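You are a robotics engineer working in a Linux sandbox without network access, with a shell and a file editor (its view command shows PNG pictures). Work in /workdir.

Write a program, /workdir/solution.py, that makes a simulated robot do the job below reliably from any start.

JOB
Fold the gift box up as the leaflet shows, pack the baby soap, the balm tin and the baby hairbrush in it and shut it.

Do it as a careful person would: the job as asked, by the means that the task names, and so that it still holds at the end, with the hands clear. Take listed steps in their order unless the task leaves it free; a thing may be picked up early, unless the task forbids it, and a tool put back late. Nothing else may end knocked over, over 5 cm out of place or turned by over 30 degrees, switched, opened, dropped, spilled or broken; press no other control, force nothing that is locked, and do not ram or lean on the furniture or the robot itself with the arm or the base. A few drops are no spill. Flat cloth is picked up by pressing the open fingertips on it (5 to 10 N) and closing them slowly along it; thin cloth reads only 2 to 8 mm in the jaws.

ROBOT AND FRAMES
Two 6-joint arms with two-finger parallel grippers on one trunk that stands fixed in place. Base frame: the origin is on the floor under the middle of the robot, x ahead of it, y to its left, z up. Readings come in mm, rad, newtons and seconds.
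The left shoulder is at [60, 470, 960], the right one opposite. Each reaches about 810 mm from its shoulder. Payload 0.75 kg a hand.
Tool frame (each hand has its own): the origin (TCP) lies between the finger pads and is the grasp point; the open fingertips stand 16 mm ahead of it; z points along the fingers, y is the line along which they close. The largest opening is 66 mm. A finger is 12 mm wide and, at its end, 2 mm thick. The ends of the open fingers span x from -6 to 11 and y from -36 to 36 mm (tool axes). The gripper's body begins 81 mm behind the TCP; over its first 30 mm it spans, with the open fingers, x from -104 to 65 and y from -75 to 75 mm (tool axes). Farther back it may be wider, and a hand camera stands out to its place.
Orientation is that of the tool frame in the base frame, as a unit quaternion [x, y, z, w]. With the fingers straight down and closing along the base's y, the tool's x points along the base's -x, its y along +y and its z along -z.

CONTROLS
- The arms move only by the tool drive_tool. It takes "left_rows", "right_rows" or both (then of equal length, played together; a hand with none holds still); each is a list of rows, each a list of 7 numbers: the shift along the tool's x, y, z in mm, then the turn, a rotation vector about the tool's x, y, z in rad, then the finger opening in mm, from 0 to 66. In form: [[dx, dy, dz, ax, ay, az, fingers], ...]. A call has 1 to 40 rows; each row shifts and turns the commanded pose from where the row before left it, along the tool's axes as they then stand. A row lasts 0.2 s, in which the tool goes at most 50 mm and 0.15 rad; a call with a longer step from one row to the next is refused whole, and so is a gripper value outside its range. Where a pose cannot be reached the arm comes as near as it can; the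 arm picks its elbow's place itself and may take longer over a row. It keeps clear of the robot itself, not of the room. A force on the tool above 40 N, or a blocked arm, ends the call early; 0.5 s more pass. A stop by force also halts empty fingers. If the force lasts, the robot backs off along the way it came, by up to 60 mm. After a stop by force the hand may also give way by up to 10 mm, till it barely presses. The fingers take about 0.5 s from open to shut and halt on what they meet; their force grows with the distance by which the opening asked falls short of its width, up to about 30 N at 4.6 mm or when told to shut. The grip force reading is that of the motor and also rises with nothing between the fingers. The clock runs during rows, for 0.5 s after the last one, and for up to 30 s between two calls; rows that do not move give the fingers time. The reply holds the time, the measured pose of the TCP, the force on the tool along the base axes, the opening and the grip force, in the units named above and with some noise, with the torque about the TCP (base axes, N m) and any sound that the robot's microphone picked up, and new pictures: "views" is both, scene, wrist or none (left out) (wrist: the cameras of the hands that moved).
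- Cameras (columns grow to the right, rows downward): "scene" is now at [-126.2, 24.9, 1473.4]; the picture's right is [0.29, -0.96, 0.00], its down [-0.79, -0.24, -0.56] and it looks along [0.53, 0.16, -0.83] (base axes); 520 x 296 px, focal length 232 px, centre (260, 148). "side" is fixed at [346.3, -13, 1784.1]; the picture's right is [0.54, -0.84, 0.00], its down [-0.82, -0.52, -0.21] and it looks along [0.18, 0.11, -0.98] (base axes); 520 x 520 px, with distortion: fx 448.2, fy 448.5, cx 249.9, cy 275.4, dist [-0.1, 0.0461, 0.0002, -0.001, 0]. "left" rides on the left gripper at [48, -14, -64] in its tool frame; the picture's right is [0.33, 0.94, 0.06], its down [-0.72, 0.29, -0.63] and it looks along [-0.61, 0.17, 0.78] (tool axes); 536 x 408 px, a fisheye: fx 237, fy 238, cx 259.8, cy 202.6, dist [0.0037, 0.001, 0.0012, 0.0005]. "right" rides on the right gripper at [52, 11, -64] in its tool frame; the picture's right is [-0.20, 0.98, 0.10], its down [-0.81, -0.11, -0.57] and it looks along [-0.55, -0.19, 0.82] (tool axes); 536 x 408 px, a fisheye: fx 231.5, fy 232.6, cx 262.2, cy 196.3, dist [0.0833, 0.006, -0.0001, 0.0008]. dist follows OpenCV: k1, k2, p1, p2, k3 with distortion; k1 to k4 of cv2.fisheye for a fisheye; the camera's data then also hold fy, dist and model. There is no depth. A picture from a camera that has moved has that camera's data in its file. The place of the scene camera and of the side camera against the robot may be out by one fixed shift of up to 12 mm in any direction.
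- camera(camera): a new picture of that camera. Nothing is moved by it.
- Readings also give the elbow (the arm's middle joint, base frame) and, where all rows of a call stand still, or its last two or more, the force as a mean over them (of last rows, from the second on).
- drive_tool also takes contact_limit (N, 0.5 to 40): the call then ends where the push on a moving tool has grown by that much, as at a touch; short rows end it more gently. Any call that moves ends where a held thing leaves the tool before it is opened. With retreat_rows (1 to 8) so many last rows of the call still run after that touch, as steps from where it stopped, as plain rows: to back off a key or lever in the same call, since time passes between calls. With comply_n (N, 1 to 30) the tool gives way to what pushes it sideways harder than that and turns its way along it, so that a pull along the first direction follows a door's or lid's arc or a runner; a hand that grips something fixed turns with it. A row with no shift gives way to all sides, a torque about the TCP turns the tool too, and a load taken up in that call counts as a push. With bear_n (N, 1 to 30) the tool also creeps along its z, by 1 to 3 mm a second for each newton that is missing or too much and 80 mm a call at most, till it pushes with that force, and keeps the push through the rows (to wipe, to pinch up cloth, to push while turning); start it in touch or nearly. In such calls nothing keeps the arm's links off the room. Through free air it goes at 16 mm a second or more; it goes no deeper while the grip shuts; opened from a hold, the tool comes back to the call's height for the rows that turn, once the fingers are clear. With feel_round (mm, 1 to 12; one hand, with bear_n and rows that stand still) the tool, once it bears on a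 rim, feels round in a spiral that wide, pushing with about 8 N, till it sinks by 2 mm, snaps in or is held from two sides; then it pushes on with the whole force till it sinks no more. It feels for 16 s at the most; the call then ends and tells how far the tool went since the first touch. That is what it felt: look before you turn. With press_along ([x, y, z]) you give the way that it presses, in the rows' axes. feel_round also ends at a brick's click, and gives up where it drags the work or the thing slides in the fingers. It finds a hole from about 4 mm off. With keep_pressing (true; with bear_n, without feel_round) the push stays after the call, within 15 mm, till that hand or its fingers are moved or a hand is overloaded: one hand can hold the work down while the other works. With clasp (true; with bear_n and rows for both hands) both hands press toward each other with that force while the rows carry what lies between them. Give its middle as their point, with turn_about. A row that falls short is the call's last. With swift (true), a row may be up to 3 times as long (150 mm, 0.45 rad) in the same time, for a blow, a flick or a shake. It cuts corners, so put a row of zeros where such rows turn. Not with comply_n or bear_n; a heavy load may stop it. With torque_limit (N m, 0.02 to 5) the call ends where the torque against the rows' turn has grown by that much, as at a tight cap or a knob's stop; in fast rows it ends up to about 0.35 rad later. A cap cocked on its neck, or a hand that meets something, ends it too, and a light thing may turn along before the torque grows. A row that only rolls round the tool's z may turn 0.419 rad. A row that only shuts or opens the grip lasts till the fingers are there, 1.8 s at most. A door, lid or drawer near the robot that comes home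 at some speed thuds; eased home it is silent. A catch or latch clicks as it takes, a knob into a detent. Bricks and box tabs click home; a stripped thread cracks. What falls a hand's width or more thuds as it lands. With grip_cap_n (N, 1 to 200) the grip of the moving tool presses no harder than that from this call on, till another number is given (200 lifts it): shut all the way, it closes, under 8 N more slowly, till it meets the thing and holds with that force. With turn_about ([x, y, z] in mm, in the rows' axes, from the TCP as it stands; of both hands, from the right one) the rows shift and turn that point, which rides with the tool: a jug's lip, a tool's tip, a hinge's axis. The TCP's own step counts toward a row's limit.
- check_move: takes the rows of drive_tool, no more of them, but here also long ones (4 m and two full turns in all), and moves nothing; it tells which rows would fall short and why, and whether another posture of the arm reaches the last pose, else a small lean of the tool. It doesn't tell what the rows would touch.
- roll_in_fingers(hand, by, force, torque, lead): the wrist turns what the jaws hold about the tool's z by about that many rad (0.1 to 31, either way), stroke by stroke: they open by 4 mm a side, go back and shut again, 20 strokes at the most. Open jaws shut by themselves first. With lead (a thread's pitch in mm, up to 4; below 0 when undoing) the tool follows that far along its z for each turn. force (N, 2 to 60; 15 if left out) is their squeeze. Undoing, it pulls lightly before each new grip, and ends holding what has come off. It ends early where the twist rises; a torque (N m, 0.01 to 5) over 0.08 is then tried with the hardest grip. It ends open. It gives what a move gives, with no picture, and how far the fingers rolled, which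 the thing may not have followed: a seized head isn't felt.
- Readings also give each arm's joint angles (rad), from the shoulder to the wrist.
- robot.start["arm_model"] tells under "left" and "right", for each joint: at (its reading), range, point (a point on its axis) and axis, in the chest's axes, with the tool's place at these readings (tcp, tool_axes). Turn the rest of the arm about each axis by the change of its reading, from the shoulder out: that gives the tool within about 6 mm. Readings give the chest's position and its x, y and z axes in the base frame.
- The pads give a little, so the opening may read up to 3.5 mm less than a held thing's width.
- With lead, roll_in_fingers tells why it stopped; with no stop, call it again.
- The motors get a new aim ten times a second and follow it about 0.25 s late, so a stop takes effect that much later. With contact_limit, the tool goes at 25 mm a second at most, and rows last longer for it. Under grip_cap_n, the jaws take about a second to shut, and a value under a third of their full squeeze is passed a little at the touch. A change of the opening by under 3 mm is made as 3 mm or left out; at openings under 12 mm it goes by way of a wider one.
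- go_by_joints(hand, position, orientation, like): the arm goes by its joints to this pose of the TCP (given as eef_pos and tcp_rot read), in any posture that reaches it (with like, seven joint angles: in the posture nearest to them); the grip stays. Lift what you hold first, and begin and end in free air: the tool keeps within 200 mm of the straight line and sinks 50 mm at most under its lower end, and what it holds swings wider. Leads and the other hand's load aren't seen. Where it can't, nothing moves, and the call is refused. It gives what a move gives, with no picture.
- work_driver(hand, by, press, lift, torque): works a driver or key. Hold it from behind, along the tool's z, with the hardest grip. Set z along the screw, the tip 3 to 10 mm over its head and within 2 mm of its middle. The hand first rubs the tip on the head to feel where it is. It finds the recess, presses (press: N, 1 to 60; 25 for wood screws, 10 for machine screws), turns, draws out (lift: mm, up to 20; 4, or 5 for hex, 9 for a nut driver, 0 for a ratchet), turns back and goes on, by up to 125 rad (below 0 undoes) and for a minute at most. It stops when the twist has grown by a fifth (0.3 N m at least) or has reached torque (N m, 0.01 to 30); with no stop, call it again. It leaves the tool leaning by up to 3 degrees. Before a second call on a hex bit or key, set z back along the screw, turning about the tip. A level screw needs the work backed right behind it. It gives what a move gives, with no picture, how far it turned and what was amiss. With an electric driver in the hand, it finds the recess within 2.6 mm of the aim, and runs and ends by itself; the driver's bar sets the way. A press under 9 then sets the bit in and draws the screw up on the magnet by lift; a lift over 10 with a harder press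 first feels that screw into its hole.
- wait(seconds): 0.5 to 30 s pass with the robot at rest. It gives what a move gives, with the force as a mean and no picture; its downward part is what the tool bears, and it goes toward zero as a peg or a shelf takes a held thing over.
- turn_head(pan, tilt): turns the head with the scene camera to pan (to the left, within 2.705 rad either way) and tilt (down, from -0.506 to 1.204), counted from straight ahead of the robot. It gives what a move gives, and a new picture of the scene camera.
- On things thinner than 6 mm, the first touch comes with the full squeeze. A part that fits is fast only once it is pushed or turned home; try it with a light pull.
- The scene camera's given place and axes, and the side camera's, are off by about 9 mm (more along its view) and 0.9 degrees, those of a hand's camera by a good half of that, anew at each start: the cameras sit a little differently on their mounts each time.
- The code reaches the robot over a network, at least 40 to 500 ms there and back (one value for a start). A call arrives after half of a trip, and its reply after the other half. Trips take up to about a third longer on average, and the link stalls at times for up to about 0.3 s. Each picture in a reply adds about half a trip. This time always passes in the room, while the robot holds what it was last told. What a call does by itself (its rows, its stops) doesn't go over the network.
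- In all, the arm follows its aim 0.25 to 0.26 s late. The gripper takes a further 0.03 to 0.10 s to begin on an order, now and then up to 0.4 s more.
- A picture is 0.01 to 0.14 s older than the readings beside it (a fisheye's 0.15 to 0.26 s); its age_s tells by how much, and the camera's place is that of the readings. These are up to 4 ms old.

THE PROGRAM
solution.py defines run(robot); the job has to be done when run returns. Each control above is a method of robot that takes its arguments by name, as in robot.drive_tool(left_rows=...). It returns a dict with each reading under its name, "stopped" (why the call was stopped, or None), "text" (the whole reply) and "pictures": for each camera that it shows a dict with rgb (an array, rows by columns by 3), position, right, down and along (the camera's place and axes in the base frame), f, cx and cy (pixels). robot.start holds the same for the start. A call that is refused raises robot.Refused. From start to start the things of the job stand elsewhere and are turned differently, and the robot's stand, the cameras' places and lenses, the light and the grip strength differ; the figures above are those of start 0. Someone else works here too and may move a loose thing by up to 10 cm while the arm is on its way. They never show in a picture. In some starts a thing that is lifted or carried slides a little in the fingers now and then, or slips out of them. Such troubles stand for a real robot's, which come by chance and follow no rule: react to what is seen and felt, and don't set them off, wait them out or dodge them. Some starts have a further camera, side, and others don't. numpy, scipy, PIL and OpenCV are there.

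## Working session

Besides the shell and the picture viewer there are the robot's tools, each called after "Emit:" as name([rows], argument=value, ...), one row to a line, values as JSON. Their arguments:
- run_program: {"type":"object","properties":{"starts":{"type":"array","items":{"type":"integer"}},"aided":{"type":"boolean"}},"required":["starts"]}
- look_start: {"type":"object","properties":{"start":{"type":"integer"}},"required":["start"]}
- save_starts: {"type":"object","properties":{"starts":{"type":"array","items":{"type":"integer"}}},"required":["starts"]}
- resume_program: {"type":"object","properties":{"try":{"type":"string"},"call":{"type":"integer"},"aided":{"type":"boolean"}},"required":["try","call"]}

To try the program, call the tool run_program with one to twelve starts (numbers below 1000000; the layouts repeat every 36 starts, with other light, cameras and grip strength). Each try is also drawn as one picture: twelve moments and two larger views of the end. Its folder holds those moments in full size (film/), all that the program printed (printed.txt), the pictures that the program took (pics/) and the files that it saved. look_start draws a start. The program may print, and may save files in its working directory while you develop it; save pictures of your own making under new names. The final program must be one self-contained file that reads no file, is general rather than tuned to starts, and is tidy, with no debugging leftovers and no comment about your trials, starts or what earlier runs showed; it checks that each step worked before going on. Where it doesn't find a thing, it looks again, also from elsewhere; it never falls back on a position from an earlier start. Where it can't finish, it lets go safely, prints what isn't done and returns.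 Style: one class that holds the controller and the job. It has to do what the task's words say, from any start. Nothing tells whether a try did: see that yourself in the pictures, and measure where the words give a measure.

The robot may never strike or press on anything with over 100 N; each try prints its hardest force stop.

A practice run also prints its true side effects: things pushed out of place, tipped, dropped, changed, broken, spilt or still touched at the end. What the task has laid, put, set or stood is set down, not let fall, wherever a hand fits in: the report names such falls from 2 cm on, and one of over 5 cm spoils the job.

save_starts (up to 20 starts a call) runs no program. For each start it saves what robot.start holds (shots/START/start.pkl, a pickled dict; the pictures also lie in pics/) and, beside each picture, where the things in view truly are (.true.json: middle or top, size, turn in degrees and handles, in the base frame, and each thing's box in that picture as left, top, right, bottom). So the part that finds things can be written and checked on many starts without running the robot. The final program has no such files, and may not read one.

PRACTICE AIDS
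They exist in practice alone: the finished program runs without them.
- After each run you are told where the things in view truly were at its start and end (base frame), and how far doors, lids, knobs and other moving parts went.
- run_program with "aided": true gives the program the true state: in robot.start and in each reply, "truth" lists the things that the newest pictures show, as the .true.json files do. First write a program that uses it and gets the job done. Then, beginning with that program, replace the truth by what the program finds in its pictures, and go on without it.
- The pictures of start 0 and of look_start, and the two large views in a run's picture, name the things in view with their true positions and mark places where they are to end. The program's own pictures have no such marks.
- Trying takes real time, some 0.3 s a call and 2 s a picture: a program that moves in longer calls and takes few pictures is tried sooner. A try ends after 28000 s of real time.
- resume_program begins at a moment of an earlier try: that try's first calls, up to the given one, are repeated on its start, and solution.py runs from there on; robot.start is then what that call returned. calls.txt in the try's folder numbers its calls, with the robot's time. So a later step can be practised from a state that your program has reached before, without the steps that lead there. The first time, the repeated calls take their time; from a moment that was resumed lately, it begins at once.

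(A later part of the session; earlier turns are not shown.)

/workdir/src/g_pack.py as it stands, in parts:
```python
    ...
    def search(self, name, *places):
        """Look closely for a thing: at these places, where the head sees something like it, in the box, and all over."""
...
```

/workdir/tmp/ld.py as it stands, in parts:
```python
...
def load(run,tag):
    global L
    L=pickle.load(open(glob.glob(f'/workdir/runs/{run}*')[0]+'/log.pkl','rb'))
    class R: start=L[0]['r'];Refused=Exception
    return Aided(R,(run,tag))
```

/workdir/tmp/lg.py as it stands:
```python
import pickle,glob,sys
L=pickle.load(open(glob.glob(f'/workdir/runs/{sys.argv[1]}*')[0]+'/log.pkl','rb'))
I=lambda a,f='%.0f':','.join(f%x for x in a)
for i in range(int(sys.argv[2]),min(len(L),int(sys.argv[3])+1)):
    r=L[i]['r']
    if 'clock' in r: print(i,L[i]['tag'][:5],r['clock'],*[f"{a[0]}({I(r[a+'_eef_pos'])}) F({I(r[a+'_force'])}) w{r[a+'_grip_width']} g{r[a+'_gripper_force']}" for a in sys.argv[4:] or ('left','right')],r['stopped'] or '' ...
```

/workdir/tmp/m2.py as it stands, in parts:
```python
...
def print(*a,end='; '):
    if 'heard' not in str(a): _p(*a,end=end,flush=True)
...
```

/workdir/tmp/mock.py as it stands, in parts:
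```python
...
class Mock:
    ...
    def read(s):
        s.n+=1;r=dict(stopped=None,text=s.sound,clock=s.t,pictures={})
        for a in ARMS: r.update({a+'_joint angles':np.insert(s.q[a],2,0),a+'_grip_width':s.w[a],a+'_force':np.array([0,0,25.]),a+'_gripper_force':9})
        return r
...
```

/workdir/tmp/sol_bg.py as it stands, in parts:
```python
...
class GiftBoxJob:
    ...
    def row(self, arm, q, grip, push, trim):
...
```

Emit:
run_program(starts=[110,113,109,119,139,142,121,133], aided=true)

```text
start 110: the program ran to its end; ended at 2354 s after 911 calls; force stops 6, the hardest at 56 N; side effects: none; picture: runs/099_start110/film.png
truly, at the start (base frame, mm): gift box middle [236.0, 357.0, 750.0], turned 3.0 degrees; baby soap middle [406.0, -70.0, 759.0], turned 87.0 degrees; gift box inside top [235.0, 358.0, 751.0], turned 3.0 degrees; balm tin middle [359.0, 114.0, 758.0], turned 8.0 degrees; baby hairbrush middle [505.0, 53.0, 758.0], turned -86.0 degrees; gift box right back ear middle [341.0, 478.0, 750.0], turned to 0.0 degrees (shut 90.0, open 0.0); gift box inner wall middle [244.0, 185.0, 750.0], turned to 0.0 degrees (shut 90.0, open 0.0); gift box right side middle [347.0, 362.0, 750.0], turned to 0.0 degrees (shut 90.0, open 0.0); leaflet middle [603.0, 370.0, 881.0], turned -95.0 degrees; gift box wall top middle [243.0, 213.0, 750.0], turned to -0.0 degrees (shut 90.0, open 0.0); gift box right front ear middle [352.0, 245.0, 750.0], turned to -0.0 degrees (shut 90.0, open 0.0); gift box back wall middle [230.0, 473.0, 750.0], turned to -0.0 degrees (shut 90.0, open 0.0); gift box front wall middle [241.0, 240.0, 750.0], turned to -0.0 degrees (shut 90.0, open 0.0); gift box right lid wing middle [325.0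, 592.0, 750.0], turned to 0.0 degrees (shut 90.0, open 0.0); gift box lid middle [224.0, 584.0, 750.0], turned to 0.0 degrees (shut 90.0, open 0.0); gift box left lid wing middle [123.0, 582.0, 750.0], turned to 0.0 degrees (shut 90.0, open 0.0)
truly, at the end (base frame, mm): gift box middle [382.0, -126.0, 750.0], turned 19.0 degrees; baby soap middle [612.0, -259.0, 759.0], turned 0.0 degrees; gift box inside top [382.0, -125.0, 751.0], turned 19.0 degrees; balm tin middle [588.0, -83.0, 758.0], turned 12.0 degrees; baby hairbrush middle [637.0, -140.0, 758.0], turned -142.0 degrees; gift box inner wall middle [420.0, -233.0, 818.0], turned to 22.4 degrees (shut 90.0, open 0.0); gift box left front ear middle [356.0, -226.0, 775.0], turned to 94.5 degrees (shut 90.0, open 0.0); gift box wall top middle [422.0, -241.0, 792.0], turned to 34.7 degrees (shut 90.0, open 0.0); gift box front wall middle [417.0, -227.0, 769.0], turned to 52.5 degrees (shut 90.0, open 0.0); gift box lid flap middle [272.0, 189.0, 750.0], turned to 0.1 degrees (shut 90.0, open 0.0); gift box left side middle [300.0, -155.0, 775.0], turned to 89.3 degrees (shut 90.0, open 0.0); leaflet middle [603.0, 370.0, 881.0], turned -95.0 degrees; gift box right front ear middle [475.0, -185.0, 784.0], turned to 94.0 degrees (shut 90.0, open 0.0)
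truly, parts that move: gift box right back ear turns from 90 (shut) to 0 (open) degrees: 0 at the start, 0 to 171.9 on the way, 75.7 at the end; gift box inner wall turns from 90 (shut) to 0 (open) degrees: 0 at the start, -0.1 to 44.8 on the way, 22.4 at the end; gift box right side turns from 90 (shut) to 0 (open) degrees: 0 at the start, 0 to 124.9 on the way, 68.1 at the end; gift box wall top turns from 90 (shut) to 0 (open) degrees: -0 at the start, -0.1 to 64.6 on the way, 34.7 at the end; gift box right front ear turns from 90 (shut) to 0 (open) degrees: -0 at the start, -0 to 167.7 on the way, 94 at the end; gift box back wall turns from 90 (shut) to 0 (open) degrees: -0 at the start, -0 to 0.2 on the way, 0.1 at the end; gift box front wall turns from 90 (shut) to 0 (open) degrees: -0 at the start, -0.1 to 91.8 on the way, 52.5 at the end; gift box right lid wing turns from 90 (shut) to 0 (open) degrees: 0 at the start, 0 to 0.1 on the way, 0.1 at the end

start 113: the program ran to its end; ended at 2575 s after 934 calls; force stops 4, the hardest at 55 N; side effects: none; picture: runs/099_start113/film.png
truly, at the start (base frame, mm): gift box middle [298.0, 101.0, 736.0], turned 25.0 degrees; baby soap middle [567.0, -121.0, 745.0], turned 147.0 degrees; gift box inside top [297.0, 102.0, 737.0], turned 25.0 degrees; balm tin middle [562.0, -212.0, 745.0], turned -131.0 degrees; baby hairbrush middle [603.0, 46.0, 744.0], turned 82.0 degrees; gift box inner wall middle [371.0, -55.0, 736.0], turned to 0.0 degrees (shut 90.0, open 0.0); gift box wall top middle [359.0, -30.0, 736.0], turned to -0.0 degrees (shut 90.0, open 0.0); gift box right side middle [399.0, 148.0, 736.0], turned to 0.0 degrees (shut 90.0, open 0.0); gift box front wall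 middle [347.0, -5.0, 736.0], turned to -0.0 degrees (shut 90.0, open 0.0); gift box left front ear middle [247.0, -53.0, 736.0], turned to -0.0 degrees (shut 90.0, open 0.0); gift box right back ear middle [349.0, 252.0, 736.0], turned to 0.0 degrees (shut 90.0, open 0.0); gift box back wall middle [249.0, 206.0, 736.0], turned to -0.0 degrees (shut 90.0, open 0.0); leaflet middle [449.0, 415.0, 867.0], turned -48.0 degrees; gift box right front ear middle [448.0, 41.0, 736.0], turned to -0.0 degrees (shut 90.0, open 0.0); gift box left side middle [197.0, 53.0, 736.0], turned to 0.0 degrees (shut 90.0, open 0.0); gift box right lid wing middle [292.0, 352.0, 736.0], turned to 0.0 degrees (shut 90.0, open 0.0)
truly, at the end (base frame, mm): gift box middle [457.0, -67.0, 736.0], turned 39.0 degrees; baby soap middle [669.0, -350.0, 745.0], turned 179.0 degrees; gift box inside top [456.0, -66.0, 738.0], turned 39.0 degrees; balm tin middle [567.0, -391.0, 745.0], turned 48.0 degrees; baby hairbrush middle [687.0, -231.0, 745.0], turned 37.0 degrees; leaflet middle [449.0, 415.0, 867.0], turned -48.0 degrees; gift box lid flap middle [248.0, 193.0, 736.0], turned to 0.0 degrees (shut 90.0, open 0.0); gift box right lid wing middle [391.0, 176.0, 736.0], turned to 0.0 degrees (shut 90.0, open 0.0)
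truly, parts that move: gift box inner wall turns from 90 (shut) to 0 (open) degrees: 0 at the start, 0 to 129.4 on the way, 77.5 at the end; gift box wall top turns from 90 (shut) to 0 (open) degrees: -0 at the start, -0 to 44 on the way, 14.8 at the end; gift box right side turns from 90 (shut) to 0 (open) degrees: 0 at the start, 0 to 159.1 on the way, 90.6 at the end; gift box front wall turns from 90 (shut) to 0 (open) degrees: -0 at the start, -0.1 to 90.7 on the way, 51.9 at the end; gift box left front ear turns from 90 (shut) to 0 (open) degrees: -0 at the start, -72 to 164.1 on the way, 95.2 at the end; gift box right back ear turns from 90 (shut) to 0 (open) degrees: 0 at the start, -71.4 to 163.4 on the way, 90.6 at the end; gift box back wall turns from 90 (shut) to 0 (open) degrees: -0 at the start, -0.1 to 0.1 on the way, -0 at the end; gift box right front ear turns from 90 (shut) to 0 (open) degrees: -0 at the start, -71.5 to 172 on the way, 95.8 at the end

start 109: the program ran to its end; ended at 3017 s after 1124 calls; force stops 1, the hardest at 40 N; side effects: none; picture: runs/099_start109/film.png
truly, at the start (base frame, mm): gift box middle [514.0, 229.0, 744.0], turned 2.0 degrees; baby soap middle [423.0, -15.0, 753.0], turned -74.0 degrees; gift box inside top [514.0, 230.0, 745.0], turned 2.0 degrees; balm tin middle [344.0, 0.0, 752.0], turned -46.0 degrees; baby hairbrush middle [570.0, -155.0, 752.0], turned 33.0 degrees; gift box left front ear middle [407.0, 107.0, 744.0], turned to -0.0 degrees (shut 90.0, open 0.0); gift box inner wall middle [520.0, 57.0, 744.0], turned to 0.0 degrees (shut 90.0, open 0.0); gift box left side middle [403.0, 225.0, 744.0], turned to 0.0 degrees (shut 90.0, open 0.0); gift box wall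 top middle [519.0, 85.0, 744.0], turned to -0.0 degrees (shut 90.0, open 0.0); gift box front wall middle [518.0, 112.0, 744.0], turned to -0.0 degrees (shut 90.0, open 0.0); gift box left back ear middle [399.0, 340.0, 744.0], turned to 0.0 degrees (shut 90.0, open 0.0)
truly, at the end (base frame, mm): gift box middle [436.0, 20.0, 744.0], turned -11.0 degrees; baby soap middle [393.0, 8.0, 756.0], turned -101.0 degrees; gift box inside top [437.0, 22.0, 745.0], turned -11.0 degrees; balm tin middle [442.0, 66.0, 755.0], turned -162.0 degrees; baby hairbrush middle [488.0, 13.0, 755.0], turned 75.0 degrees
truly, parts that move: gift box left front ear turns from 90 (shut) to 0 (open) degrees: -0 at the start, -76.7 to 169.7 on the way, 89.6 at the end; gift box inner wall turns from 90 (shut) to 0 (open) degrees: 0 at the start, 0 to 110.5 on the way, 88.9 at the end; gift box left side turns from 90 (shut) to 0 (open) degrees: 0 at the start, 0 to 160.5 on the way, 91.4 at the end; gift box wall top turns from 90 (shut) to 0 (open) degrees: -0 at the start, -0.7 to 97.1 on the way, 90.3 at the end; gift box front wall turns from 90 (shut) to 0 (open) degrees: -0 at the start, -0.1 to 91.3 on the way, 89.4 at the end; gift box left back ear turns from 90 (shut) to 0 (open) degrees: 0 at the start, -76.7 to 168.2 on the way, 89.5 at the end; gift box left lid wing turns from 90 (shut) to 0 (open) degrees: 0 at the start, 0 to 169.9 on the way, 94 at the end; gift box lid turns from 90 (shut) to 0 (open) degrees: 0 at the start, -1.2 to 94.6 on the way, 94.6 at the end

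start 119: the program ran to its end; ended at 3962 s after 1476 calls; force stops 7, the hardest at 53 N; side effects: none; picture: runs/099_start119/film.png
truly, at the start (base frame, mm): gift box middle [388.0, 321.0, 745.0], turned 29.0 degrees; baby soap middle [290.0, 43.0, 755.0], turned 77.0 degrees; gift box inside top [387.0, 323.0, 746.0], turned 29.0 degrees; balm tin middle [286.0, -54.0, 755.0], turned -76.0 degrees; baby hairbrush middle [575.0, 79.0, 753.0], turned 2.0 degrees; gift box left front ear middle [348.0, 165.0, 745.0], turned to -0.0 degrees (shut 90.0, open 0.0); gift box back wall middle [331.0, 423.0, 745.0], turned to -0.0 degrees (shut 90.0, open 0.0); gift box inner wall middle [472.0, 171.0, 745.0], turned to 0.0 degrees (shut 90.0, open 0.0); gift box left side middle [291.0, 267.0, 745.0], turned to 0.0 degrees (shut 90.0, open 0.0); gift box right back ear middle [428.0, 476.0, 745.0], turned to 0.0 degrees (shut 90.0, open 0.0); gift box wall top middle [458.0, 195.0, 745.0], turned to -0.0 degrees (shut 90.0, open 0.0); gift box left back ear middle [235.0, 368.0, 745.0], turned to 0.0 degrees (shut 90.0, open 0.0); gift box lid middle [277.0, 520.0, 745.0], turned to 0.0 degrees (shut 90.0, open 0.0); gift box front wall middle [445.0, 220.0, 745.0], turned to -0.0 degrees (shut 90.0, open 0.0); gift box right side middle [485.0, 376.0, 745.0], turned to 0.0 degrees (shut 90.0, open 0.0); gift box right lid wing middle [364.0, 572.0, 745.0], turned to 0.0 degrees (shut 90.0, open 0.0)
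truly, at the end (base frame, mm): gift box middle [442.0, -153.0, 745.0], turned -5.0 degrees; baby soap middle [417.0, -100.0, 758.0], turned -2.0 degrees; gift box inside top [442.0, -151.0, 746.0], turned -5.0 degrees; balm tin middle [480.0, -135.0, 758.0], turned 8.0 degrees; baby hairbrush middle [438.0, -201.0, 757.0], turned -6.0 degrees; gift box left front ear middle [377.0, -236.0, 770.0], turned to 89.6 degrees (shut 90.0, open 0.0); gift box wall top middle [435.0, -241.0, 794.0], turned to 89.3 degrees (shut 90.0, open 0.0); gift box front wall middle [434.0, -244.0, 770.0], turned to 89.4 degrees (shut 90.0, open 0.0); gift box inner wall middle [435.0, -237.0, 770.0], turned to 89.9 degrees (shut 90.0, open 0.0); gift box left side middle [356.0, -145.0, 770.0], turned to 89.1 degrees (shut 90.0, open 0.0); gift box right front ear middle [491.0, -246.0, 769.0], turned to 89.6 degrees (shut 90.0, open 0.0); gift box lid flap middle [458.0, 37.0, 948.0], turned to 69.3 degrees (shut 90.0, open 0.0)
truly, parts that move: gift box left front ear turns from 90 (shut) to 0 (open) degrees: -0 at the start, -76.2 to 171.5 on the way, 89.6 at the end; gift box back wall turns from 90 (shut) to 0 (open) degrees: -0 at the start, -0.1 to 91.1 on the way, 43.4 at the end; gift box inner wall turns from 90 (shut) to 0 (open) degrees: 0 at the start, 0 to 110 on the way, 89.9 at the end; gift box left side turns from 90 (shut) to 0 (open) degrees: 0 at the start, 0 to 160.4 on the way, 89.1 at the end; gift box right back ear turns from 90 (shut) to 0 (open) degrees: 0 at the start, -73.4 to 165.1 on the way, 90.5 at the end; gift box wall top turns from 90 (shut) to 0 (open) degrees: -0 at the start, -0.1 to 97.8 on the way, 89.3 at the end; gift box left back ear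 turns from 90 (shut) to 0 (open) degrees: 0 at the start, -76.1 to 167.9 on the way, 93.2 at the end; gift box lid turns from 90 (shut) to 0 (open) degrees: 0 at the start, -2.9 to 41.6 on the way, 20.1 at the end

start 139: the program ran to its end; ended at 3417 s after 1428 calls; force stops 6, the hardest at 43 N; side effects: none; picture: runs/099_start139/film.png
truly, at the start (base frame, mm): gift box middle [309.0, 390.0, 732.0], turned -9.0 degrees; baby soap middle [488.0, -38.0, 742.0], turned -14.0 degrees; gift box inside top [309.0, 392.0, 734.0], turned -9.0 degrees; balm tin middle [275.0, 20.0, 742.0], turned 113.0 degrees; baby hairbrush middle [427.0, 117.0, 741.0], turned 158.0 degrees; gift box right side middle [419.0, 373.0, 732.0], turned to 0.0 degrees (shut 90.0, open 0.0); gift box right back ear middle [437.0, 487.0, 732.0], turned to 0.0 degrees (shut 90.0, open 0.0); gift box inner wall middle [282.0, 221.0, 732.0], turned to 0.0 degrees (shut 90.0, open 0.0); gift box back wall middle [327.0, 505.0, 732.0], turned to -0.0 degrees (shut 90.0, open 0.0); gift box wall top middle [287.0, 248.0, 732.0], turned to -0.0 degrees (shut 90.0, open 0.0); gift box right front ear middle [401.0, 257.0, 732.0], turned to -0.0 degrees (shut 90.0, open 0.0); gift box front wall middle [291.0, 275.0, 732.0], turned to -0.0 degrees (shut 90.0, open 0.0); gift box right lid wing middle [445.0, 602.0, 732.0], turned to 0.0 degrees (shut 90.0, open 0.0); gift box left side middle [199.0, 408.0, 732.0], turned to 0.0 degrees (shut 90.0, open 0.0); gift box lid middle [345.0, 615.0, 732.0], turned to 0.0 degrees (shut 90.0, open 0.0); gift box left back ear middle [218.0, 522.0, 732.0], turned to 0.0 degrees (shut 90.0, open 0.0)
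truly, at the end (base frame, mm): gift box middle [495.0, -153.0, 732.0], turned 8.0 degrees; baby soap middle [462.0, -110.0, 745.0], turned 9.0 degrees; gift box inside top [495.0, -152.0, 734.0], turned 8.0 degrees; balm tin middle [530.0, -131.0, 745.0], turned 174.0 degrees; baby hairbrush middle [497.0, -196.0, 744.0], turned -175.0 degrees; gift box left front ear middle [450.0, -249.0, 757.0], turned to 89.6 degrees (shut 90.0, open 0.0); gift box wall top middle [508.0, -241.0, 781.0], turned to 89.3 degrees (shut 90.0, open 0.0); gift box left side middle [409.0, -166.0, 757.0], turned to 89.1 degrees (shut 90.0, open 0.0); gift box front wall middle [508.0, -244.0, 757.0], turned to 89.4 degrees (shut 90.0, open 0.0); gift box inner wall middle [507.0, -237.0, 757.0], turned to 89.9 degrees (shut 90.0, open 0.0)
truly, parts that move: gift box right side turns from 90 (shut) to 0 (open) degrees: 0 at the start, 0 to 159.5 on the way, 90.8 at the end; gift box right back ear turns from 90 (shut) to 0 (open) degrees: 0 at the start, -73.4 to 172 on the way, 93.8 at the end; gift box inner wall turns from 90 (shut) to 0 (open) degrees: 0 at the start, 0 to 110.2 on the way, 89.9 at the end; gift box back wall turns from 90 (shut) to 0 (open) degrees: -0 at the start, -0.1 to 91 on the way, 41.9 at the end; gift box wall top turns from 90 (shut) to 0 (open) degrees: -0 at the start, -0.3 to 96.8 on the way, 89.3 at the end; gift box right front ear turns from 90 (shut) to 0 (open) degrees: -0 at the start, -73.5 to 172 on the way, 89.6 at the end; gift box front wall turns from 90 (shut) to 0 (open) degrees: -0 at the start, -0.1 to 91.3 on the way, 89.4 at the end; gift box right lid wing turns from 90 (shut) to 0 (open) degrees: 0 at the start, 0 to 169.8 on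 the way, 94.1 at the end

start 142: the program ran to its end; ended at 2488 s after 1053 calls; force stops 0; side effects: none; picture: runs/099_start142/film.png
truly, at the start (base frame, mm): gift box middle [445.0, 242.0, 734.0], turned 45.0 degrees; baby soap middle [394.0, -80.0, 745.0], turned -141.0 degrees; gift box inside top [444.0, 243.0, 736.0], turned 45.0 degrees; balm tin middle [311.0, -207.0, 743.0], turned -152.0 degrees; baby hairbrush middle [668.0, -119.0, 743.0], turned 167.0 degrees; gift box left side middle [366.0, 164.0, 734.0], turned to 0.0 degrees (shut 90.0, open 0.0); gift box left back ear middle [285.0, 246.0, 734.0], turned to 0.0 degrees (shut 90.0, open 0.0); gift box back wall middle [363.0, 325.0, 734.0], turned to -0.0 degrees (shut 90.0, open 0.0); gift box left front ear middle [449.0, 80.0, 734.0], turned to -0.0 degrees (shut 90.0, open 0.0); gift box front wall middle [527.0, 159.0, 734.0], turned to -0.0 degrees (shut 90.0, open 0.0); gift box wall top middle [546.0, 140.0, 734.0], turned to -0.0 degrees (shut 90.0, open 0.0); gift box right side middle [524.0, 320.0, 734.0], turned to 0.0 degrees (shut 90.0, open 0.0); gift box inner wall middle [566.0, 120.0, 734.0], turned to 0.0 degrees (shut 90.0, open 0.0); gift box left lid wing middle [211.0, 335.0, 734.0], turned to 0.0 degrees (shut 90.0, open 0.0); gift box right back ear middle [443.0, 402.0, 734.0], turned to 0.0 degrees (shut 90.0, open 0.0); gift box lid middle [285.0, 404.0, 734.0], turned to 0.0 degrees (shut 90.0, open 0.0)
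truly, at the end (base frame, mm): gift box middle [411.0, 15.0, 734.0], turned 10.0 degrees; baby soap middle [454.0, -1.0, 748.0], turned 98.0 degrees; gift box inside top [411.0, 17.0, 736.0], turned 10.0 degrees; balm tin middle [437.0, 66.0, 746.0], turned -68.0 degrees; baby hairbrush middle [366.0, 12.0, 746.0], turned -73.0 degrees
truly, parts that move: gift box left side turns from 90 (shut) to 0 (open) degrees: 0 at the start, 0 to 160.1 on the way, 90.9 at the end; gift box left back ear turns from 90 (shut) to 0 (open) degrees: 0 at the start, -75.6 to 168.4 on the way, 89.5 at the end; gift box back wall turns from 90 (shut) to 0 (open) degrees: -0 at the start, -0.1 to 90.5 on the way, 87.6 at the end; gift box left front ear turns from 90 (shut) to 0 (open) degrees: -0 at the start, -75.7 to 168.7 on the way, 89.6 at the end; gift box front wall turns from 90 (shut) to 0 (open) degrees: -0 at the start, -0.1 to 91.3 on the way, 89.4 at the end; gift box wall top turns from 90 (shut) to 0 (open) degrees: -0 at the start, -0.2 to 97.9 on the way, 90.4 at the end; gift box right side turns from 90 (shut) to 0 (open) degrees: 0 at the start, 0 to 160.3 on the way, 91.4 at the end; gift box inner wall turns from 90 (shut) to 0 (open) degrees: 0 at the start, 0 to 110.9 on the way, 88.9 at the end

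start 121: the program ran to its end; ended at 3361 s after 1434 calls; force stops 4, the hardest at 40 N; side effects: none; picture: runs/099_start121/film.png
truly, at the start (base frame, mm): gift box middle [489.0, 307.0, 736.0], turned -8.0 degrees; baby soap middle [583.0, -31.0, 745.0], turned 43.0 degrees; gift box inside top [490.0, 309.0, 737.0], turned -8.0 degrees; balm tin middle [387.0, 80.0, 744.0], turned 80.0 degrees; baby hairbrush middle [382.0, -33.0, 744.0], turned 150.0 degrees; gift box left side middle [379.0, 323.0, 736.0], turned to 0.0 degrees (shut 90.0, open 0.0); gift box left front ear middle [363.0, 207.0, 736.0], turned to -0.0 degrees (shut 90.0, open 0.0); gift box left back ear middle [396.0, 438.0, 736.0], turned to 0.0 degrees (shut 90.0, open 0.0); gift box inner wall middle [465.0, 138.0, 736.0], turned to 0.0 degrees (shut 90.0, open 0.0); gift box front wall middle [473.0, 192.0, 736.0], turned to -0.0 degrees (shut 90.0, open 0.0); gift box back wall middle [506.0, 422.0, 736.0], turned to -0.0 degrees (shut 90.0, open 0.0); gift box wall top middle [469.0, 165.0, 736.0], turned to -0.0 degrees (shut 90.0, open 0.0); gift box right side middle [599.0, 291.0, 736.0], turned to 0.0 degrees (shut 90.0, open 0.0); gift box left lid wing middle [422.0, 550.0, 736.0], turned to 0.0 degrees (shut 90.0, open 0.0); gift box right front ear middle [582.0, 175.0, 736.0], turned to -0.0 degrees (shut 90.0, open 0.0); gift box right back ear middle [616.0, 406.0, 736.0], turned to 0.0 degrees (shut 90.0, open 0.0)
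truly, at the end (base frame, mm): gift box middle [448.0, -146.0, 736.0], turned -6.0 degrees; baby soap middle [485.0, -164.0, 748.0], turned -97.0 degrees; gift box inside top [448.0, -145.0, 737.0], turned -6.0 degrees; balm tin middle [487.0, -95.0, 747.0], turned -165.0 degrees; baby hairbrush middle [402.0, -127.0, 747.0], turned -98.0 degrees; gift box wall top middle [438.0, -234.0, 785.0], turned to 89.9 degrees (shut 90.0, open 0.0); gift box left front ear middle [381.0, -228.0, 761.0], turned to 89.6 degrees (shut 90.0, open 0.0); gift box front wall middle [437.0, -238.0, 761.0], turned to 89.4 degrees (shut 90.0, open 0.0); gift box inner wall middle [438.0, -230.0, 761.0], turned to 89.3 degrees (shut 90.0, open 0.0); gift box right front ear middle [495.0, -240.0, 761.0], turned to 89.6 degrees (shut 90.0, open 0.0); gift box left side middle [361.0, -137.0, 761.0], turned to 89.1 degrees (shut 90.0, open 0.0); gift box lid flap middle [469.0, 48.0, 939.0], turned to 64.4 degrees (shut 90.0, open 0.0)
truly, parts that move: gift box left side turns from 90 (shut) to 0 (open) degrees: 0 at the start, 0 to 160.8 on the way, 89.1 at the end; gift box left front ear turns from 90 (shut) to 0 (open) degrees: -0 at the start, -77.9 to 172 on the way, 89.6 at the end; gift box left back ear turns from 90 (shut) to 0 (open) degrees: 0 at the start, -77.9 to 171 on the way, 98.3 at the end; gift box inner wall turns from 90 (shut) to 0 (open) degrees: 0 at the start, 0 to 108.9 on the way, 89.3 at the end; gift box front wall turns from 90 (shut) to 0 (open) degrees: -0 at the start, -0.1 to 91.3 on the way, 89.4 at the end; gift box back wall turns from 90 (shut) to 0 (open) degrees: -0 at the start, -0.3 to 91.1 on the way, 42.7 at the end; gift box wall top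 turns from 90 (shut) to 0 (open) degrees: -0 at the start, -0.2 to 97.7 on the way, 89.9 at the end; gift box right side turns from 90 (shut) to 0 (open) degrees: 0 at the start, 0 to 160.6 on the way, 89.8 at the end

start 133: the program ran to its end; ended at 2739 s after 1176 calls; force stops 1, the hardest at 40 N; side effects: none; picture: runs/099_start133/film.png
truly, at the start (base frame, mm): gift box middle [366.0, 357.0, 742.0], turned 0.0 degrees; baby soap middle [355.0, -81.0, 751.0], turned 140.0 degrees; gift box inside top [366.0, 359.0, 744.0], turned 0.0 degrees; balm tin middle [480.0, 111.0, 751.0], turned -96.0 degrees; baby hairbrush middle [552.0, -108.0, 751.0], turned -180.0 degrees; gift box inner wall middle [367.0, 186.0, 742.0], turned to 0.0 degrees (shut 90.0, open 0.0); gift box left side middle [254.0, 356.0, 742.0], turned to -0.0 degrees (shut 90.0, open 0.0); gift box wall top middle [366.0, 213.0, 742.0], turned to -0.0 degrees (shut 90.0, open 0.0); gift box front wall middle [366.0, 241.0, 742.0], turned to -0.0 degrees (shut 90.0, open 0.0); gift box left front ear middle [255.0, 239.0, 742.0], turned to -0.0 degrees (shut 90.0, open 0.0); gift box back wall middle [365.0, 473.0, 742.0], turned to -0.0 degrees (shut 90.0, open 0.0); gift box right side middle [477.0, 358.0, 742.0], turned to 0.0 degrees (shut 90.0, open 0.0); gift box left back ear middle [254.0, 472.0, 742.0], turned to 0.0 degrees (shut 90.0, open 0.0); gift box right front ear middle [477.0, 240.0, 742.0], turned to -0.0 degrees (shut 90.0, open 0.0); gift box right back ear middle [476.0, 474.0, 742.0], turned to 0.0 degrees (shut 90.0, open 0.0); gift box lid middle [364.0, 584.0, 742.0], turned to 0.0 degrees (shut 90.0, open 0.0)
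truly, at the end (base frame, mm): gift box middle [430.0, 16.0, 742.0], turned 4.0 degrees; baby soap middle [467.0, 55.0, 754.0], turned 95.0 degrees; gift box inside top [430.0, 18.0, 744.0], turned 4.0 degrees; balm tin middle [676.0, -168.0, 751.0], turned -143.0 degrees; baby hairbrush middle [422.0, -271.0, 751.0], turned -6.0 degrees; gift box lid flap middle [407.0, 308.0, 853.0], turned to 67.5 degrees (shut 90.0, open 0.0); gift box left lid wing middle [333.0, 219.0, 817.0], turned to 92.9 degrees (shut 90.0, open 0.0); gift box lid middle [413.0, 230.0, 798.0], turned to -1.3 degrees (shut 90.0, open 0.0); gift box right lid wing middle [494.0, 232.0, 817.0], turned to 95.2 degrees (shut 90.0, open 0.0)
truly, parts that move: gift box inner wall turns from 90 (shut) to 0 (open) degrees: 0 at the start, 0 to 100.7 on the way, 97.7 at the end; gift box left side turns from 90 (shut) to 0 (open) degrees: -0 at the start, -0 to 159.4 on the way, 90 at the end; gift box wall top turns from 90 (shut) to 0 (open) degrees: -0 at the start, -0 to 96.6 on the way, 81.4 at the end; gift box front wall turns from 90 (shut) to 0 (open) degrees: -0 at the start, -0.1 to 91.2 on the way, 89.5 at the end; gift box left front ear turns from 90 (shut) to 0 (open) degrees: -0 at the start, -73.1 to 170.6 on the way, 89.6 at the end; gift box back wall turns from 90 (shut) to 0 (open) degrees: -0 at the start, -0.2 to 26 on the way, 25.3 at the end; gift box right side turns from 90 (shut) to 0 (open) degrees: 0 at the start, 0 to 160.1 on the way, 91.5 at the end; gift box left back ear turns from 90 (shut) to 0 (open) degrees: 0 at the start, -73.1 to 165.5 on the way, 89.3 at the end
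```

```bash
cd /workdir; for s in 110 113; do echo == $s; grep -v -e '^Setback: stopped' -e 'left the tool' -e ' see ' runs/099_start$s/out.txt | sed 's/stopped in row.*//; s/look //; s/ right:/ R:/; s/ left:/ L:/' | cut -c1-125; done
```

```text
== 110
36 cal 239,348,748,2 err 3,-9,-2 -1.1,-0.2,0.0,5.8,2.7,-0.9 15,1,1 0.3,0.3,0.5,-4.0,-0.4,-0.0 -6,-0,-1 cpu 4
72 laid soap 610,-270,0
94 laid brush 630,-150,225
112 laid tin 590,-90,0
115 slide from 239,348,748,2 gap 101,-448,0,-2 l(50,280)464 r(50,-170)460
134 slide from 270,-24,748,-18 gap 70,-76,0,18 l(0,280)64 r(50,-170)141
210 cal 339,-93,754,-1 err -1,-9,4 -1.0,-1.0,-0.5,5.4,3.8,-0.4 14,0,-2 0.3,0.3,0.0,-4.2,-0.2,0.3 -7,0,2 cpu 39
221 right side 0 R: 230 d(-6,-2,-0,-0) rs=2
   ! 242 row 9 (right hand): 40 N 
242 right side 0 R: Setback: 
254 d(-11,-1,0,-1) rs=15
267 right side 0 R: 276 rs=29
287 right side 0 R: 296 d(-4,-0,-0,-0) rs=44/40
309 right side 0 R: 318 d(-4,0,0,-0) rs=67
   ! 323 left hand out of reach, approached as far as the arm can: row 3 (row 3: the arm would meet the robot's body; short b
323 set the right side upright 1 R: Setback: a pose was out of reach
335 rs=70/68
   ! 342 left hand out of reach, approached as far as the arm can: row 3 (row 3: the arm would meet the robot's body; short b
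342 set the right side upright 1 R: Setback: a pose was out of reach
354 rs=70/68
   ! 360 left hand out of reach, approached as far as the arm can: row 2 (row 2: the arm would meet the robot's body; short b
360 set the right side upright 1 R: Setback: a pose was out of reach
372 rs=70/68
372 slide from 312,-94,754,-4 gap 73,-46,0,19 l(0,280)58 r(0,-170)135
398 look
410 left side 3 R: 419 d(4,2,-0,-1) ls=19
430 left side 2 R: 439 ls=32
451 left side 2 R: 460 ls=59/58
476 set the left side upright 2 R: 486 d(3,2,-0,2) ls=88 lfe=-24 lbe=-24
502 set the left side upright 2 L: 512 ls=95 lfe=-41 lbe=-40
528 right front ear 18 R: 538 d(-3,1,-0,-2) ls=97/94 rs=59 rfe=93
551 right back ear 15 L: 561 ls=97/94 rs=60 rbe=96
574 left front ear 12 R: 584 ls=83 lfe=90 rfe=96/94
600 left back ear 14 L: 610 ls=80 lbe=96
623 inner wall 6 R: 632 d(-4,-1,-0,0) lfe=83 iw=10
648 left front ear 15 R: 658 ls=80 lfe=94
679 raise the front wall 5 R: 689 fw=44 wt=-3/1 iw=26/20
697 true the right side 0 L: 706 ls=83/79 rs=63/61 rbe=95/75 wt=-3/1 iw=25/20
712 true the right side 0 R: 721 ls=83/79 rs=63/61 rbe=93/75 wt=-2/1 iw=24/20
726 true the right side 0 L: 735 ls=82/79 rs=63/61 rbe=91/75
740 true the left side 0 R: 749 d(-9,-2,-0,1) ls=93 rs=60 rbe=90/76 wt=-2/1 iw=23/20
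   ! 765 row 5 (right hand): 41 N 
765 roll the inner wall in 4 R: Setback: 
779 rs=67 rbe=87/76 fw=56/52 wt=8/34 iw=45/22
   ! 798 row 3 (right hand): 49 N 
798 roll the inner wall in 4 R: Setback: 
812 rbe=80/76 fw=57/52 wt=5/34 iw=48/22
   ! 829 row 3 (right hand): 56 N 
829 roll the inner wall in 4 R: Setback: 
844 rbe=77 fw=57/52 wt=5/34 iw=50/22
   ! 862 row 3 (right hand): 56 N 
862 roll the inner wall in 4 R: Setback: 
877 fw=57/52 wt=6/34 iw=49/22
   ! 895 row 2 (right hand): 52 N 
895 roll the inner wall in 5 R: Setback: 
910 d(4,1,-0,1) fw=55/52 wt=23/35 iw=34/22
Giving up: could not roll the inner wall in. Not done: fold the walls, pack the soap, pack the tin, pack the brush, shut the 
end 911 cpu 225
== 113
35 cal 296,101,732,26 err -2,-0,-4 -0.2,0.1,0.3,-0.0,0.5,0.9 -1,0,-0 0.1,0.6,0.3,-0.0,-2.1,0.5 -4,0,0 cpu 4
74 laid tin 570,-390,180
94 laid soap 670,-350,180
147 laid brush 530,10,90
197 laid brush 690,-230,45
200 slide from 296,101,732,26 gap 134,-181,0,4 l(0,68)225
266 cal 439,-76,735,28 err 2,1,-1 -0.4,-0.1,0.1,-0.1,0.9,0.7 1,-1,-1 -0.1,-0.0,0.5,-0.1,-2.0,0.5 -3,1,0 cpu 50
280 right side 4 L: 289 rs=16
303 right side 4 L: 312 rs=30
326 right side 4 L: 335 rs=38/36
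349 right side 4 L: 358 rs=67
372 set the right side upright 3 L: 382 d(-3,1,0,1) rs=90 rfe=-35 rbe=-35
397 left side 4 L: 407 ls=16
420 left side 4 L: 429 ls=29
443 left side 4 L: 452 ls=39/37
466 left side 4 L: 475 ls=69
494 set the left side upright 1 R: 504 ls=91 lfe=-37 lbe=-36
517 right front ear 10 R: 527 rs=83 rfe=95
540 right back ear 11 L: 550 rs=75 rbe=91
563 left front ear 5 R: 573 ls=83 lfe=90
586 left back ear 4 L: 597 ls=81 lbe=95
611 inner wall 5 R: 620 lfe=85 iw=10
636 left front ear 19 R: 647 ls=78 lfe=94
667 raise the front wall 5 R: 677 fw=37 iw=33/30
682 true the right side 0 L: 691 d(7,4,-0,1) rs=92 iw=33/30
696 true the left side 0 R: 706 d(-7,-2,-0,1) ls=93 iw=33/30
756 roll the inner wall in 7 R: 768 lfe=87/90 rfe=87/89 rbe=88/91 fw=52 wt=35/19 iw=63/78
   ! 787 row 3 (right hand): 45 N 
787 roll the inner wall in 5 R: Setback: 
803 d(4,3,-0,2) ls=95/92 lfe=80/95 rfe=80/96 rbe=88/91 fw=51 wt=31/16 iw=64/78
   ! 823 row 3 (right hand): 55 N 
823 roll the inner wall in 7 R: Setback: 
839 d(7,4,0,2) ls=96/92 lfe=70/95 rfe=72/96 lbe=91/95 fw=49/52 wt=49/10 iw=41/78
839 left front ear 7 R: Setback: out of reach
852 ls=92 lfe=95 rfe=67/96 lbe=94 fw=46/52 wt=48/10 iw=45/78
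852 right front ear 7 R: Setback: out of reach
865 rs=92/91 rfe=96 fw=48/52 wt=45/10 iw=46/78
   ! 884 row 3 (right hand): 48 N 
884 roll the inner wall in 7 R: Setback: 
898 d(3,4,0,2) fw=48/52 wt=47/15 iw=49/78
   ! 919 row 3 (right hand): 48 N 
919 roll the inner wall in 7 R: Setback: 
933 d(4,5,0,2) fw=48/52 wt=46/15 iw=49/78
Giving up: could not roll the inner wall in. Not done: fold the walls, pack the soap, pack the tin, pack the brush, shut the 
end 934 cpu 312
```

```bash
cd /workdir && cat > sh1.sh <<'EOF'
# sh sh1.sh RUNDIR FROM-REGEX [width]
sed -n "/$2/,\$p" /workdir/runs/$1/out.txt | grep -v -e '^Setback: stopped' -e 'left the tool' -e "${4:- see }" | sed 's/stopped in row.*//; s/look //; s/ right:/ R:/; s/ left:/ L:/; s/ [lr][fb]e=[0-9/]*//g; s/hand out of reach, approached as far as the arm can: row [-0-9, ]*//' | cut -c1-${3:-110}
EOF
for s in 119 139 121; do echo == $s; grep -E 'cal|slide' runs/099_start$s/out.txt | cut -c1-90 | sed -n '2,$p'; sh sh1.sh 099_start$s 'pack the tin' | head -14; done; echo == 133; sh sh1.sh 099_start133 'roll the' 110 xxx | head -70
```

```text
== 119
165 slide from 393,323,745,29 gap 22,-303,0,-29 l(0,68)304
176 slide from 415,33,745,29 gap -0,-13,-0,-29 l(0,280)138 r(0,-170)90
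249 cal 409,14,747,4 err 2,-0,2 -0.4,-0.6,-0.1,1.3,1.3,1.8 4,2,-1 -1.7,-0.3,0.0,5.0,-0.9,-
905 slide from 394,16,747,11 gap 6,4,0,-11 l(-50,280)61 r(0,-30)3
924 slide from 398,18,747,10 gap 2,2,0,-10 l(0,280)52 r(0,-30)3
1260 pack the tin 1 R: 1269
   ! 1296 row 6 (left hand): 40 N 
1296 shut the lid 2 L: Setback: 
1311 d(6,-26,-0,-1) bw=41 lw=80 rw=99/95
   ! 1336 row 4 (left hand): 40 N 
1336 shut the lid 3 L: Setback: 
1351 d(7,-19,-0,-0) rs=94/91 bw=43 rw=99/95
   ! 1381 row 4 (left hand): 40 N 
1381 shut the lid 4 L: Setback: 
1396 d(8,-21,-0,-0) rs=95/91 bw=42 lid=22/20 rw=99/95
1424 shut the lid 4 L: 1434 d(5,-47,-0,-1) rs=95/91 bw=42 lid=21 rw=99/95
   ! 1458 row 4 (left hand): 53 N 
1458 shut the lid 6 L: Setback: 
1472 d(4,-65,-0,-2) rs=95/91 bw=43 lid=21 rw=99/95
== 139
114 slide from 308,395,735,-9 gap 92,-375,0,9 l(0,68)386
125 slide from 394,21,735,-12 gap 6,-1,-0,12 l(0,280)53 r(0,-170)42
195 cal 399,25,734,-1 err -2,2,2 0.1,-0.3,-0.1,-0.9,0.9,-2.8 -2,0,1 -0.6,-0.6,0.4,3.1,0.3,
343 slide from 380,32,734,2 gap 20,8,0,-2 l(0,280)33 r(0,-170)15
878 slide from 419,24,734,17 gap -4,-4,0,-17 l(-50,280)79 r(0,-30)13
1340 slide from 496,-151,734,8 gap -81,151,0,-8 l(-65,230)171
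1352 slide from 497,-150,734,9 gap -82,150,-0,-9 l(-65,230)172
1363 slide from 497,-150,734,9 gap -82,150,-0,-9 l(-65,230)172
1373 slide from 497,-150,734,8 gap -82,150,-0,-8 l(-65,230)172
1383 slide from 497,-151,734,9 gap -82,151,-0,-9 l(-65,230)172
1393 slide from 497,-150,734,9 gap -82,150,-0,-9 l(-65,230)172
1403 slide from 497,-150,734,9 gap -82,150,-0,-9 l(-65,230)172
1414 shut the lid 0 left: Setback: the box does not slide as it should
1171 pack the tin 1 R: 1180 lid=2/-1
   ! 1206 row 8 (left hand): 40 N 
1206 shut the lid 1 L: Setback: 
1222 d(13,-38,-0,1) rs=94/91 bw=43 lw=80/78 rw=98/94 flap=61/66
   ! 1245 row 3 (left hand): 41 N 
1245 shut the lid 1 L: Setback: 
1259 d(15,-36,0,2) rs=95/91 bw=39/43 lid=26/20 rw=98/94 flap=65
   ! 1284 row 5 (left hand): 40 N 
1284 shut the lid 2 L: Setback: 
1298 d(18,-38,-0,2) rs=95/91 bw=40/43 lid=24/20 rw=98/94
   ! 1323 row 4 (left hand): 42 N 
1323 shut the lid 3 L: Setback: 
1337 d(18,-43,-0,2) rs=94/91 bw=40/42 lid=22/20 rw=98/94
1340 slide from 496,-151,734,8 gap -81,151,0,-8 l(-65,230)171
== 121
113 slide from 492,306,735,-8 gap -47,-326,0,8 l(0,50)329
124 slide from 446,-21,735,-10 gap -1,1,-0,10 l(0,280)49 r(0,-170)28
194 cal 447,-18,735,-1 err 2,-2,-1 -0.6,-0.1,-0.2,2.5,0.3,-1.9 3,2,-1 0.2,-0.1,0.1,-0.3,-2
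232 slide from 454,-16,735,-0 gap -39,16,0,-15 l(0,280)32 r(0,-170)85
1226 pack the tin 1 R: 1235 lid=2/-1
   ! 1261 row 5 (left hand): 40 N 
1261 shut the lid 1 L: Setback: 
1276 d(4,-20,-0,0) bw=42 lid=21 lw=83/81
   ! 1299 row 3 (left hand): 40 N 
1299 shut the lid 0 L: Setback: 
1314 d(6,-13,-0,1) rs=94/90 bw=42 lid=21/20 lw=79/77 rw=98/94
   ! 1339 row 4 (left hand): 40 N 
1339 shut the lid 0 L: Setback: 
1353 d(4,-53,-0,2) rs=94/90 bw=41 lid=22/20 rw=98/94 flap=60/64
   ! 1376 row 5 (left hand): 40 N 
1376 shut the lid 0 L: Setback: 
1391 d(5,-22,-0,0) rs=93/90 bw=41/43 lid=23/20 rw=99/94
1420 shut the lid 2 L: 1430 d(8,-40,-0,2) bw=41/43 lid=23/20 rw=98/94
== 133
679 roll the inner wall in 7 R: 690 ls=93/90 fw=89 wt=90/81 iw=90/98
703 right wing 0 L: 712 d(-6,-3,0,1) ls=88/90 wt=91/81 iw=90/98 rw=25
722 right wing 0 L: 731 d(-5,-0,-0,1) wt=91/81 iw=90/98 rw=40
742 right wing 0 L: 751 wt=91/81 iw=90/98 rw=77/75
763 right wing 0 L: 772 wt=91/81 iw=90/98 rw=96
786 left wing 1 L: 795 wt=92/81 iw=90/98 lw=23
808 left wing 0 L: 817 d(5,-3,-0,-1) wt=92/81 lw=40
830 left wing 0 L: 839 wt=92/81 lw=73/71
853 left wing 0 L: 862 wt=92/81 iw=90/98 lw=96 rw=100/95
874 flap 0 L: 883 wt=92/81 flap=22
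893 flap 0 L: 902 wt=92/81 iw=90/98 flap=42/44
914 flap 0 L: 923 wt=92/81 flap=66/68
937 raise the back wall 2 L: 947 wt=92/81 iw=90/98 bw=23/26 lid=3/-1 lw=95/93
951 see brush 392,-293,0 0.68 err 1,-0,0
964 laid brush 422,-26,4
964 pack the brush 1 R: 973 d(3,5,-0,0) wt=92/81 iw=90/98 bw=22/26 lid=3/-1
976 see brush 424,-24,-2 0.79 err 0,-1,-1
979 see soap 608,-270,-4 0.67 err -2,-0,-3
995 laid soap 463,58,94
995 pack the soap 1 R: 1004 wt=92/81 iw=90/98 bw=22/26 lid=3/-1
1007 see soap 462,60,94 0.80 err -0,1,-1
1007 see brush 423,-25,-2 0.77 err -1,-3,-1
1010 see brush 423,-22,0 0.80 err -0,0,1
1024 laid brush 390,-270,0
1030 see brush 392,-272,-4 0.73 err 1,-4,0
1050 d(-0,-4,-0,0) wt=92/81 iw=90/98 bw=22/26 lid=3/-1
1056 see brush 394,-272,354 0.71 err -2,-1,-1
1059 see soap 462,58,94 0.78 err 1,2,-1
1062 see brush 396,-272,356 0.72 err 1,-1,1
1088 wt=92/81 iw=90/98 bw=21/26 lid=4/-1
1094 see brush 402,-273,352 0.71 err 1,-1,-1
1097 see soap 462,57,94 0.80 err 1,2,-1
1100 see brush 402,-273,354 0.74 err 1,-1,1
1111 laid brush 423,-25,4
1111 pack the brush 2 R: 1120 d(1,5,0,0) wt=92/81 iw=90/98 bw=22/26 lid=3/-1
1123 see soap 465,61,96 0.79 err 2,1,1
1123 see brush 421,-28,0 0.81 err 1,-3,0
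1126 see brush 420,-26,0 0.79 err -0,-1,0
1140 laid brush 410,-270,0
1146 see brush 414,-273,356 0.69 err -0,-7,0
1166 d(-0,-6,-0,0) wt=92/81 iw=90/98 bw=22/25 lid=2/-1
1172 see brush 418,-273,354 0.69 err -0,-0,0
1175 see soap 465,56,94 0.80 err 2,3,-1
Giving up: could not pack the brush. Not done: pack the tin, pack the brush, shut the lid.
end 1176 cpu 227
```

```bash
cd /workdir && export OMP_NUM_THREADS=1 && cat > tmp/c1.py <<'EOF'
import pickle,glob,sys,re
for d in sorted(glob.glob('/workdir/runs/09[89]*')):
    o=open(d+'/out.txt').read();m=re.search(r'(\d+) shut the lid',o)
    if not m: continue
    L=pickle.load(open(d+'/log.pkl','rb'));T={};n=int(m[1]);last=max(i for i,e in enumerate(L[:n]) if e.get('mark')=='look')
    for e in L[:last+4]: T.update({t['name'][9:]:t['now'] for t in e['r'].get('truth') or [] if 'now' in t})
    A=L[last]['state']['angles']
    print(d[-12:],last,n,*[f"{''.join(w[0] for w in k.split())}={T[k]:.1f}({A[k.replace('lid ','')]:.0f})" for k in('left side','left lid wing','left back ear','right side','right lid wing','right back ear','lid flap')],'OK' if 'packed and shut' in o else 'FAIL')
EOF
python3 tmp/c1.py; grep -n -E 'left the tool|pack the' runs/099_start133/out.txt | tail -12 | cut -c1-150; python3 tmp/lg.py 099_start133 1031 1041 right | cut -c1-130; ls runs/099_start119/film
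```

```text
098_start108 1249 1320 ls=91.1(91) llw=91.5(91) lbe=88.6(90) rs=90.3(92) rlw=97.2(100) rbe=93.0(94) lf=65.8(65) OK
/098_start75 1122 1192 ls=90.0(90) llw=93.4(92) lbe=89.1(90) rs=89.8(91) rlw=95.3(97) rbe=91.5(91) lf=65.5(63) OK
/098_start86 1256 1329 ls=89.7(90) llw=85.6(88) lbe=93.2(94) rs=91.4(93) rlw=94.1(98) rbe=90.0(90) lf=47.5(49) OK
099_start109 1081 1113 ls=91.4(92) llw=94.0(94) lbe=91.3(92) rs=91.5(93) rlw=93.8(96) rbe=93.8(94) lf=47.2(49) OK
099_start119 1269 1296 ls=91.4(91) llw=85.1(85) lbe=92.7(94) rs=90.8(92) rlw=95.4(97) rbe=90.1(90) lf=69.0(70) FAIL
099_start121 1235 1261 ls=91.4(92) llw=84.9(86) lbe=94.9(96) rs=89.9(91) rlw=94.0(95) rbe=90.1(90) lf=64.1(64) FAIL
099_start139 1180 1206 ls=90.3(90) llw=84.8(87) lbe=89.4(90) rs=90.8(91) rlw=94.1(95) rbe=93.0(93) lf=65.3(66) FAIL
099_start142 1013 1042 ls=90.9(91) llw=94.2(97) lbe=90.2(91) rs=91.4(93) rlw=95.3(96) rbe=91.7(92) lf=47.3(47) OK
36:   ! 651 row 5 (right hand): the held thing left the tool
37:   ! 653 row 3 (right hand): the held thing left the tool
54:964 pack the brush 1 right: 973 look d(3,5,-0,0) lfe=93/90 wt=92/81 iw=90/98 bw=22/26 lid=3/-1
58:995 pack the soap 1 right: 1004 look lfe=93/90 wt=92/81 iw=90/98 bw=22/26 lid=3/-1
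64:   ! 1037 row 4 (right hand): the held thing left the tool
65:1038 pack the brush 2 right: Setback: stopped in row 4 (right hand): the held thing left the tool; the commanded pose is now the measured one
70:   ! 1069 row 4 (right hand): the held thing left the tool
71:1076 pack the brush 2 right: Setback: stopped in row 4 (right hand): the held thing left the tool; the commanded pose is now the measured one
77:1111 pack the brush 2 right: 1120 look d(1,5,0,0) lfe=93/90 wt=92/81 iw=90/98 bw=22/26 lid=3/-1
83:   ! 1153 row 3 (right hand): the held thing left the tool
84:1154 pack the brush 2 right: Setback: stopped in row 3 (right hand): the held thing left the tool; the commanded pose is now the measured one
88:Giving up: could not pack the brush. Not done: pack the tin, pack the brush, shut the lid.
1031 drive 2428.0 r(405,-272,812) F(-2,-1,1) w42.0 g0.1 
1032 drive 2429.4 r(407,-272,789) F(0,0,0) w42.0 g0.0 
1033 drive 2431.0 r(407,-273,759) F(-1,-0,1) w42.0 g0.1 
1034 drive 2432.8 r(408,-275,758) F(0,1,1) w24.4 g0.0 
1035 drive 2434.6 r(408,-274,757) F(0,-1,4) w20.0 g8.1 
1036 drive 2436.4 r(408,-274,757) F(0,1,5) w20.0 g8.1 
1037 drive 2437.9 r(408,-273,793) F(1,0,-2) w0.0 g0.2 stopped in row 4 (right hand): the held thing left the tool; the commanded p
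1038 drive 2439.8 r(408,-272,794) F(0,1,1) w0.0 g0.1 
1039 drive 2441.4 r(408,-272,794) F(1,-0,0) w0.0 g0.0 
1040 drive 2443.0 r(408,-272,794) F(0,0,-0) w0.0 g0.1 
1041 drive 2445.0 r(409,-272,863) F(-0,-0,-2) w0.0 g0.0 
00_0s.png
01_218s.png
02_595s.png
03_1286s.png
04_1691s.png
05_2143s.png
06_2456s.png
07_2630s.png
08_2843s.png
09_3203s.png
10_3582s.png
11_3962s.png
```

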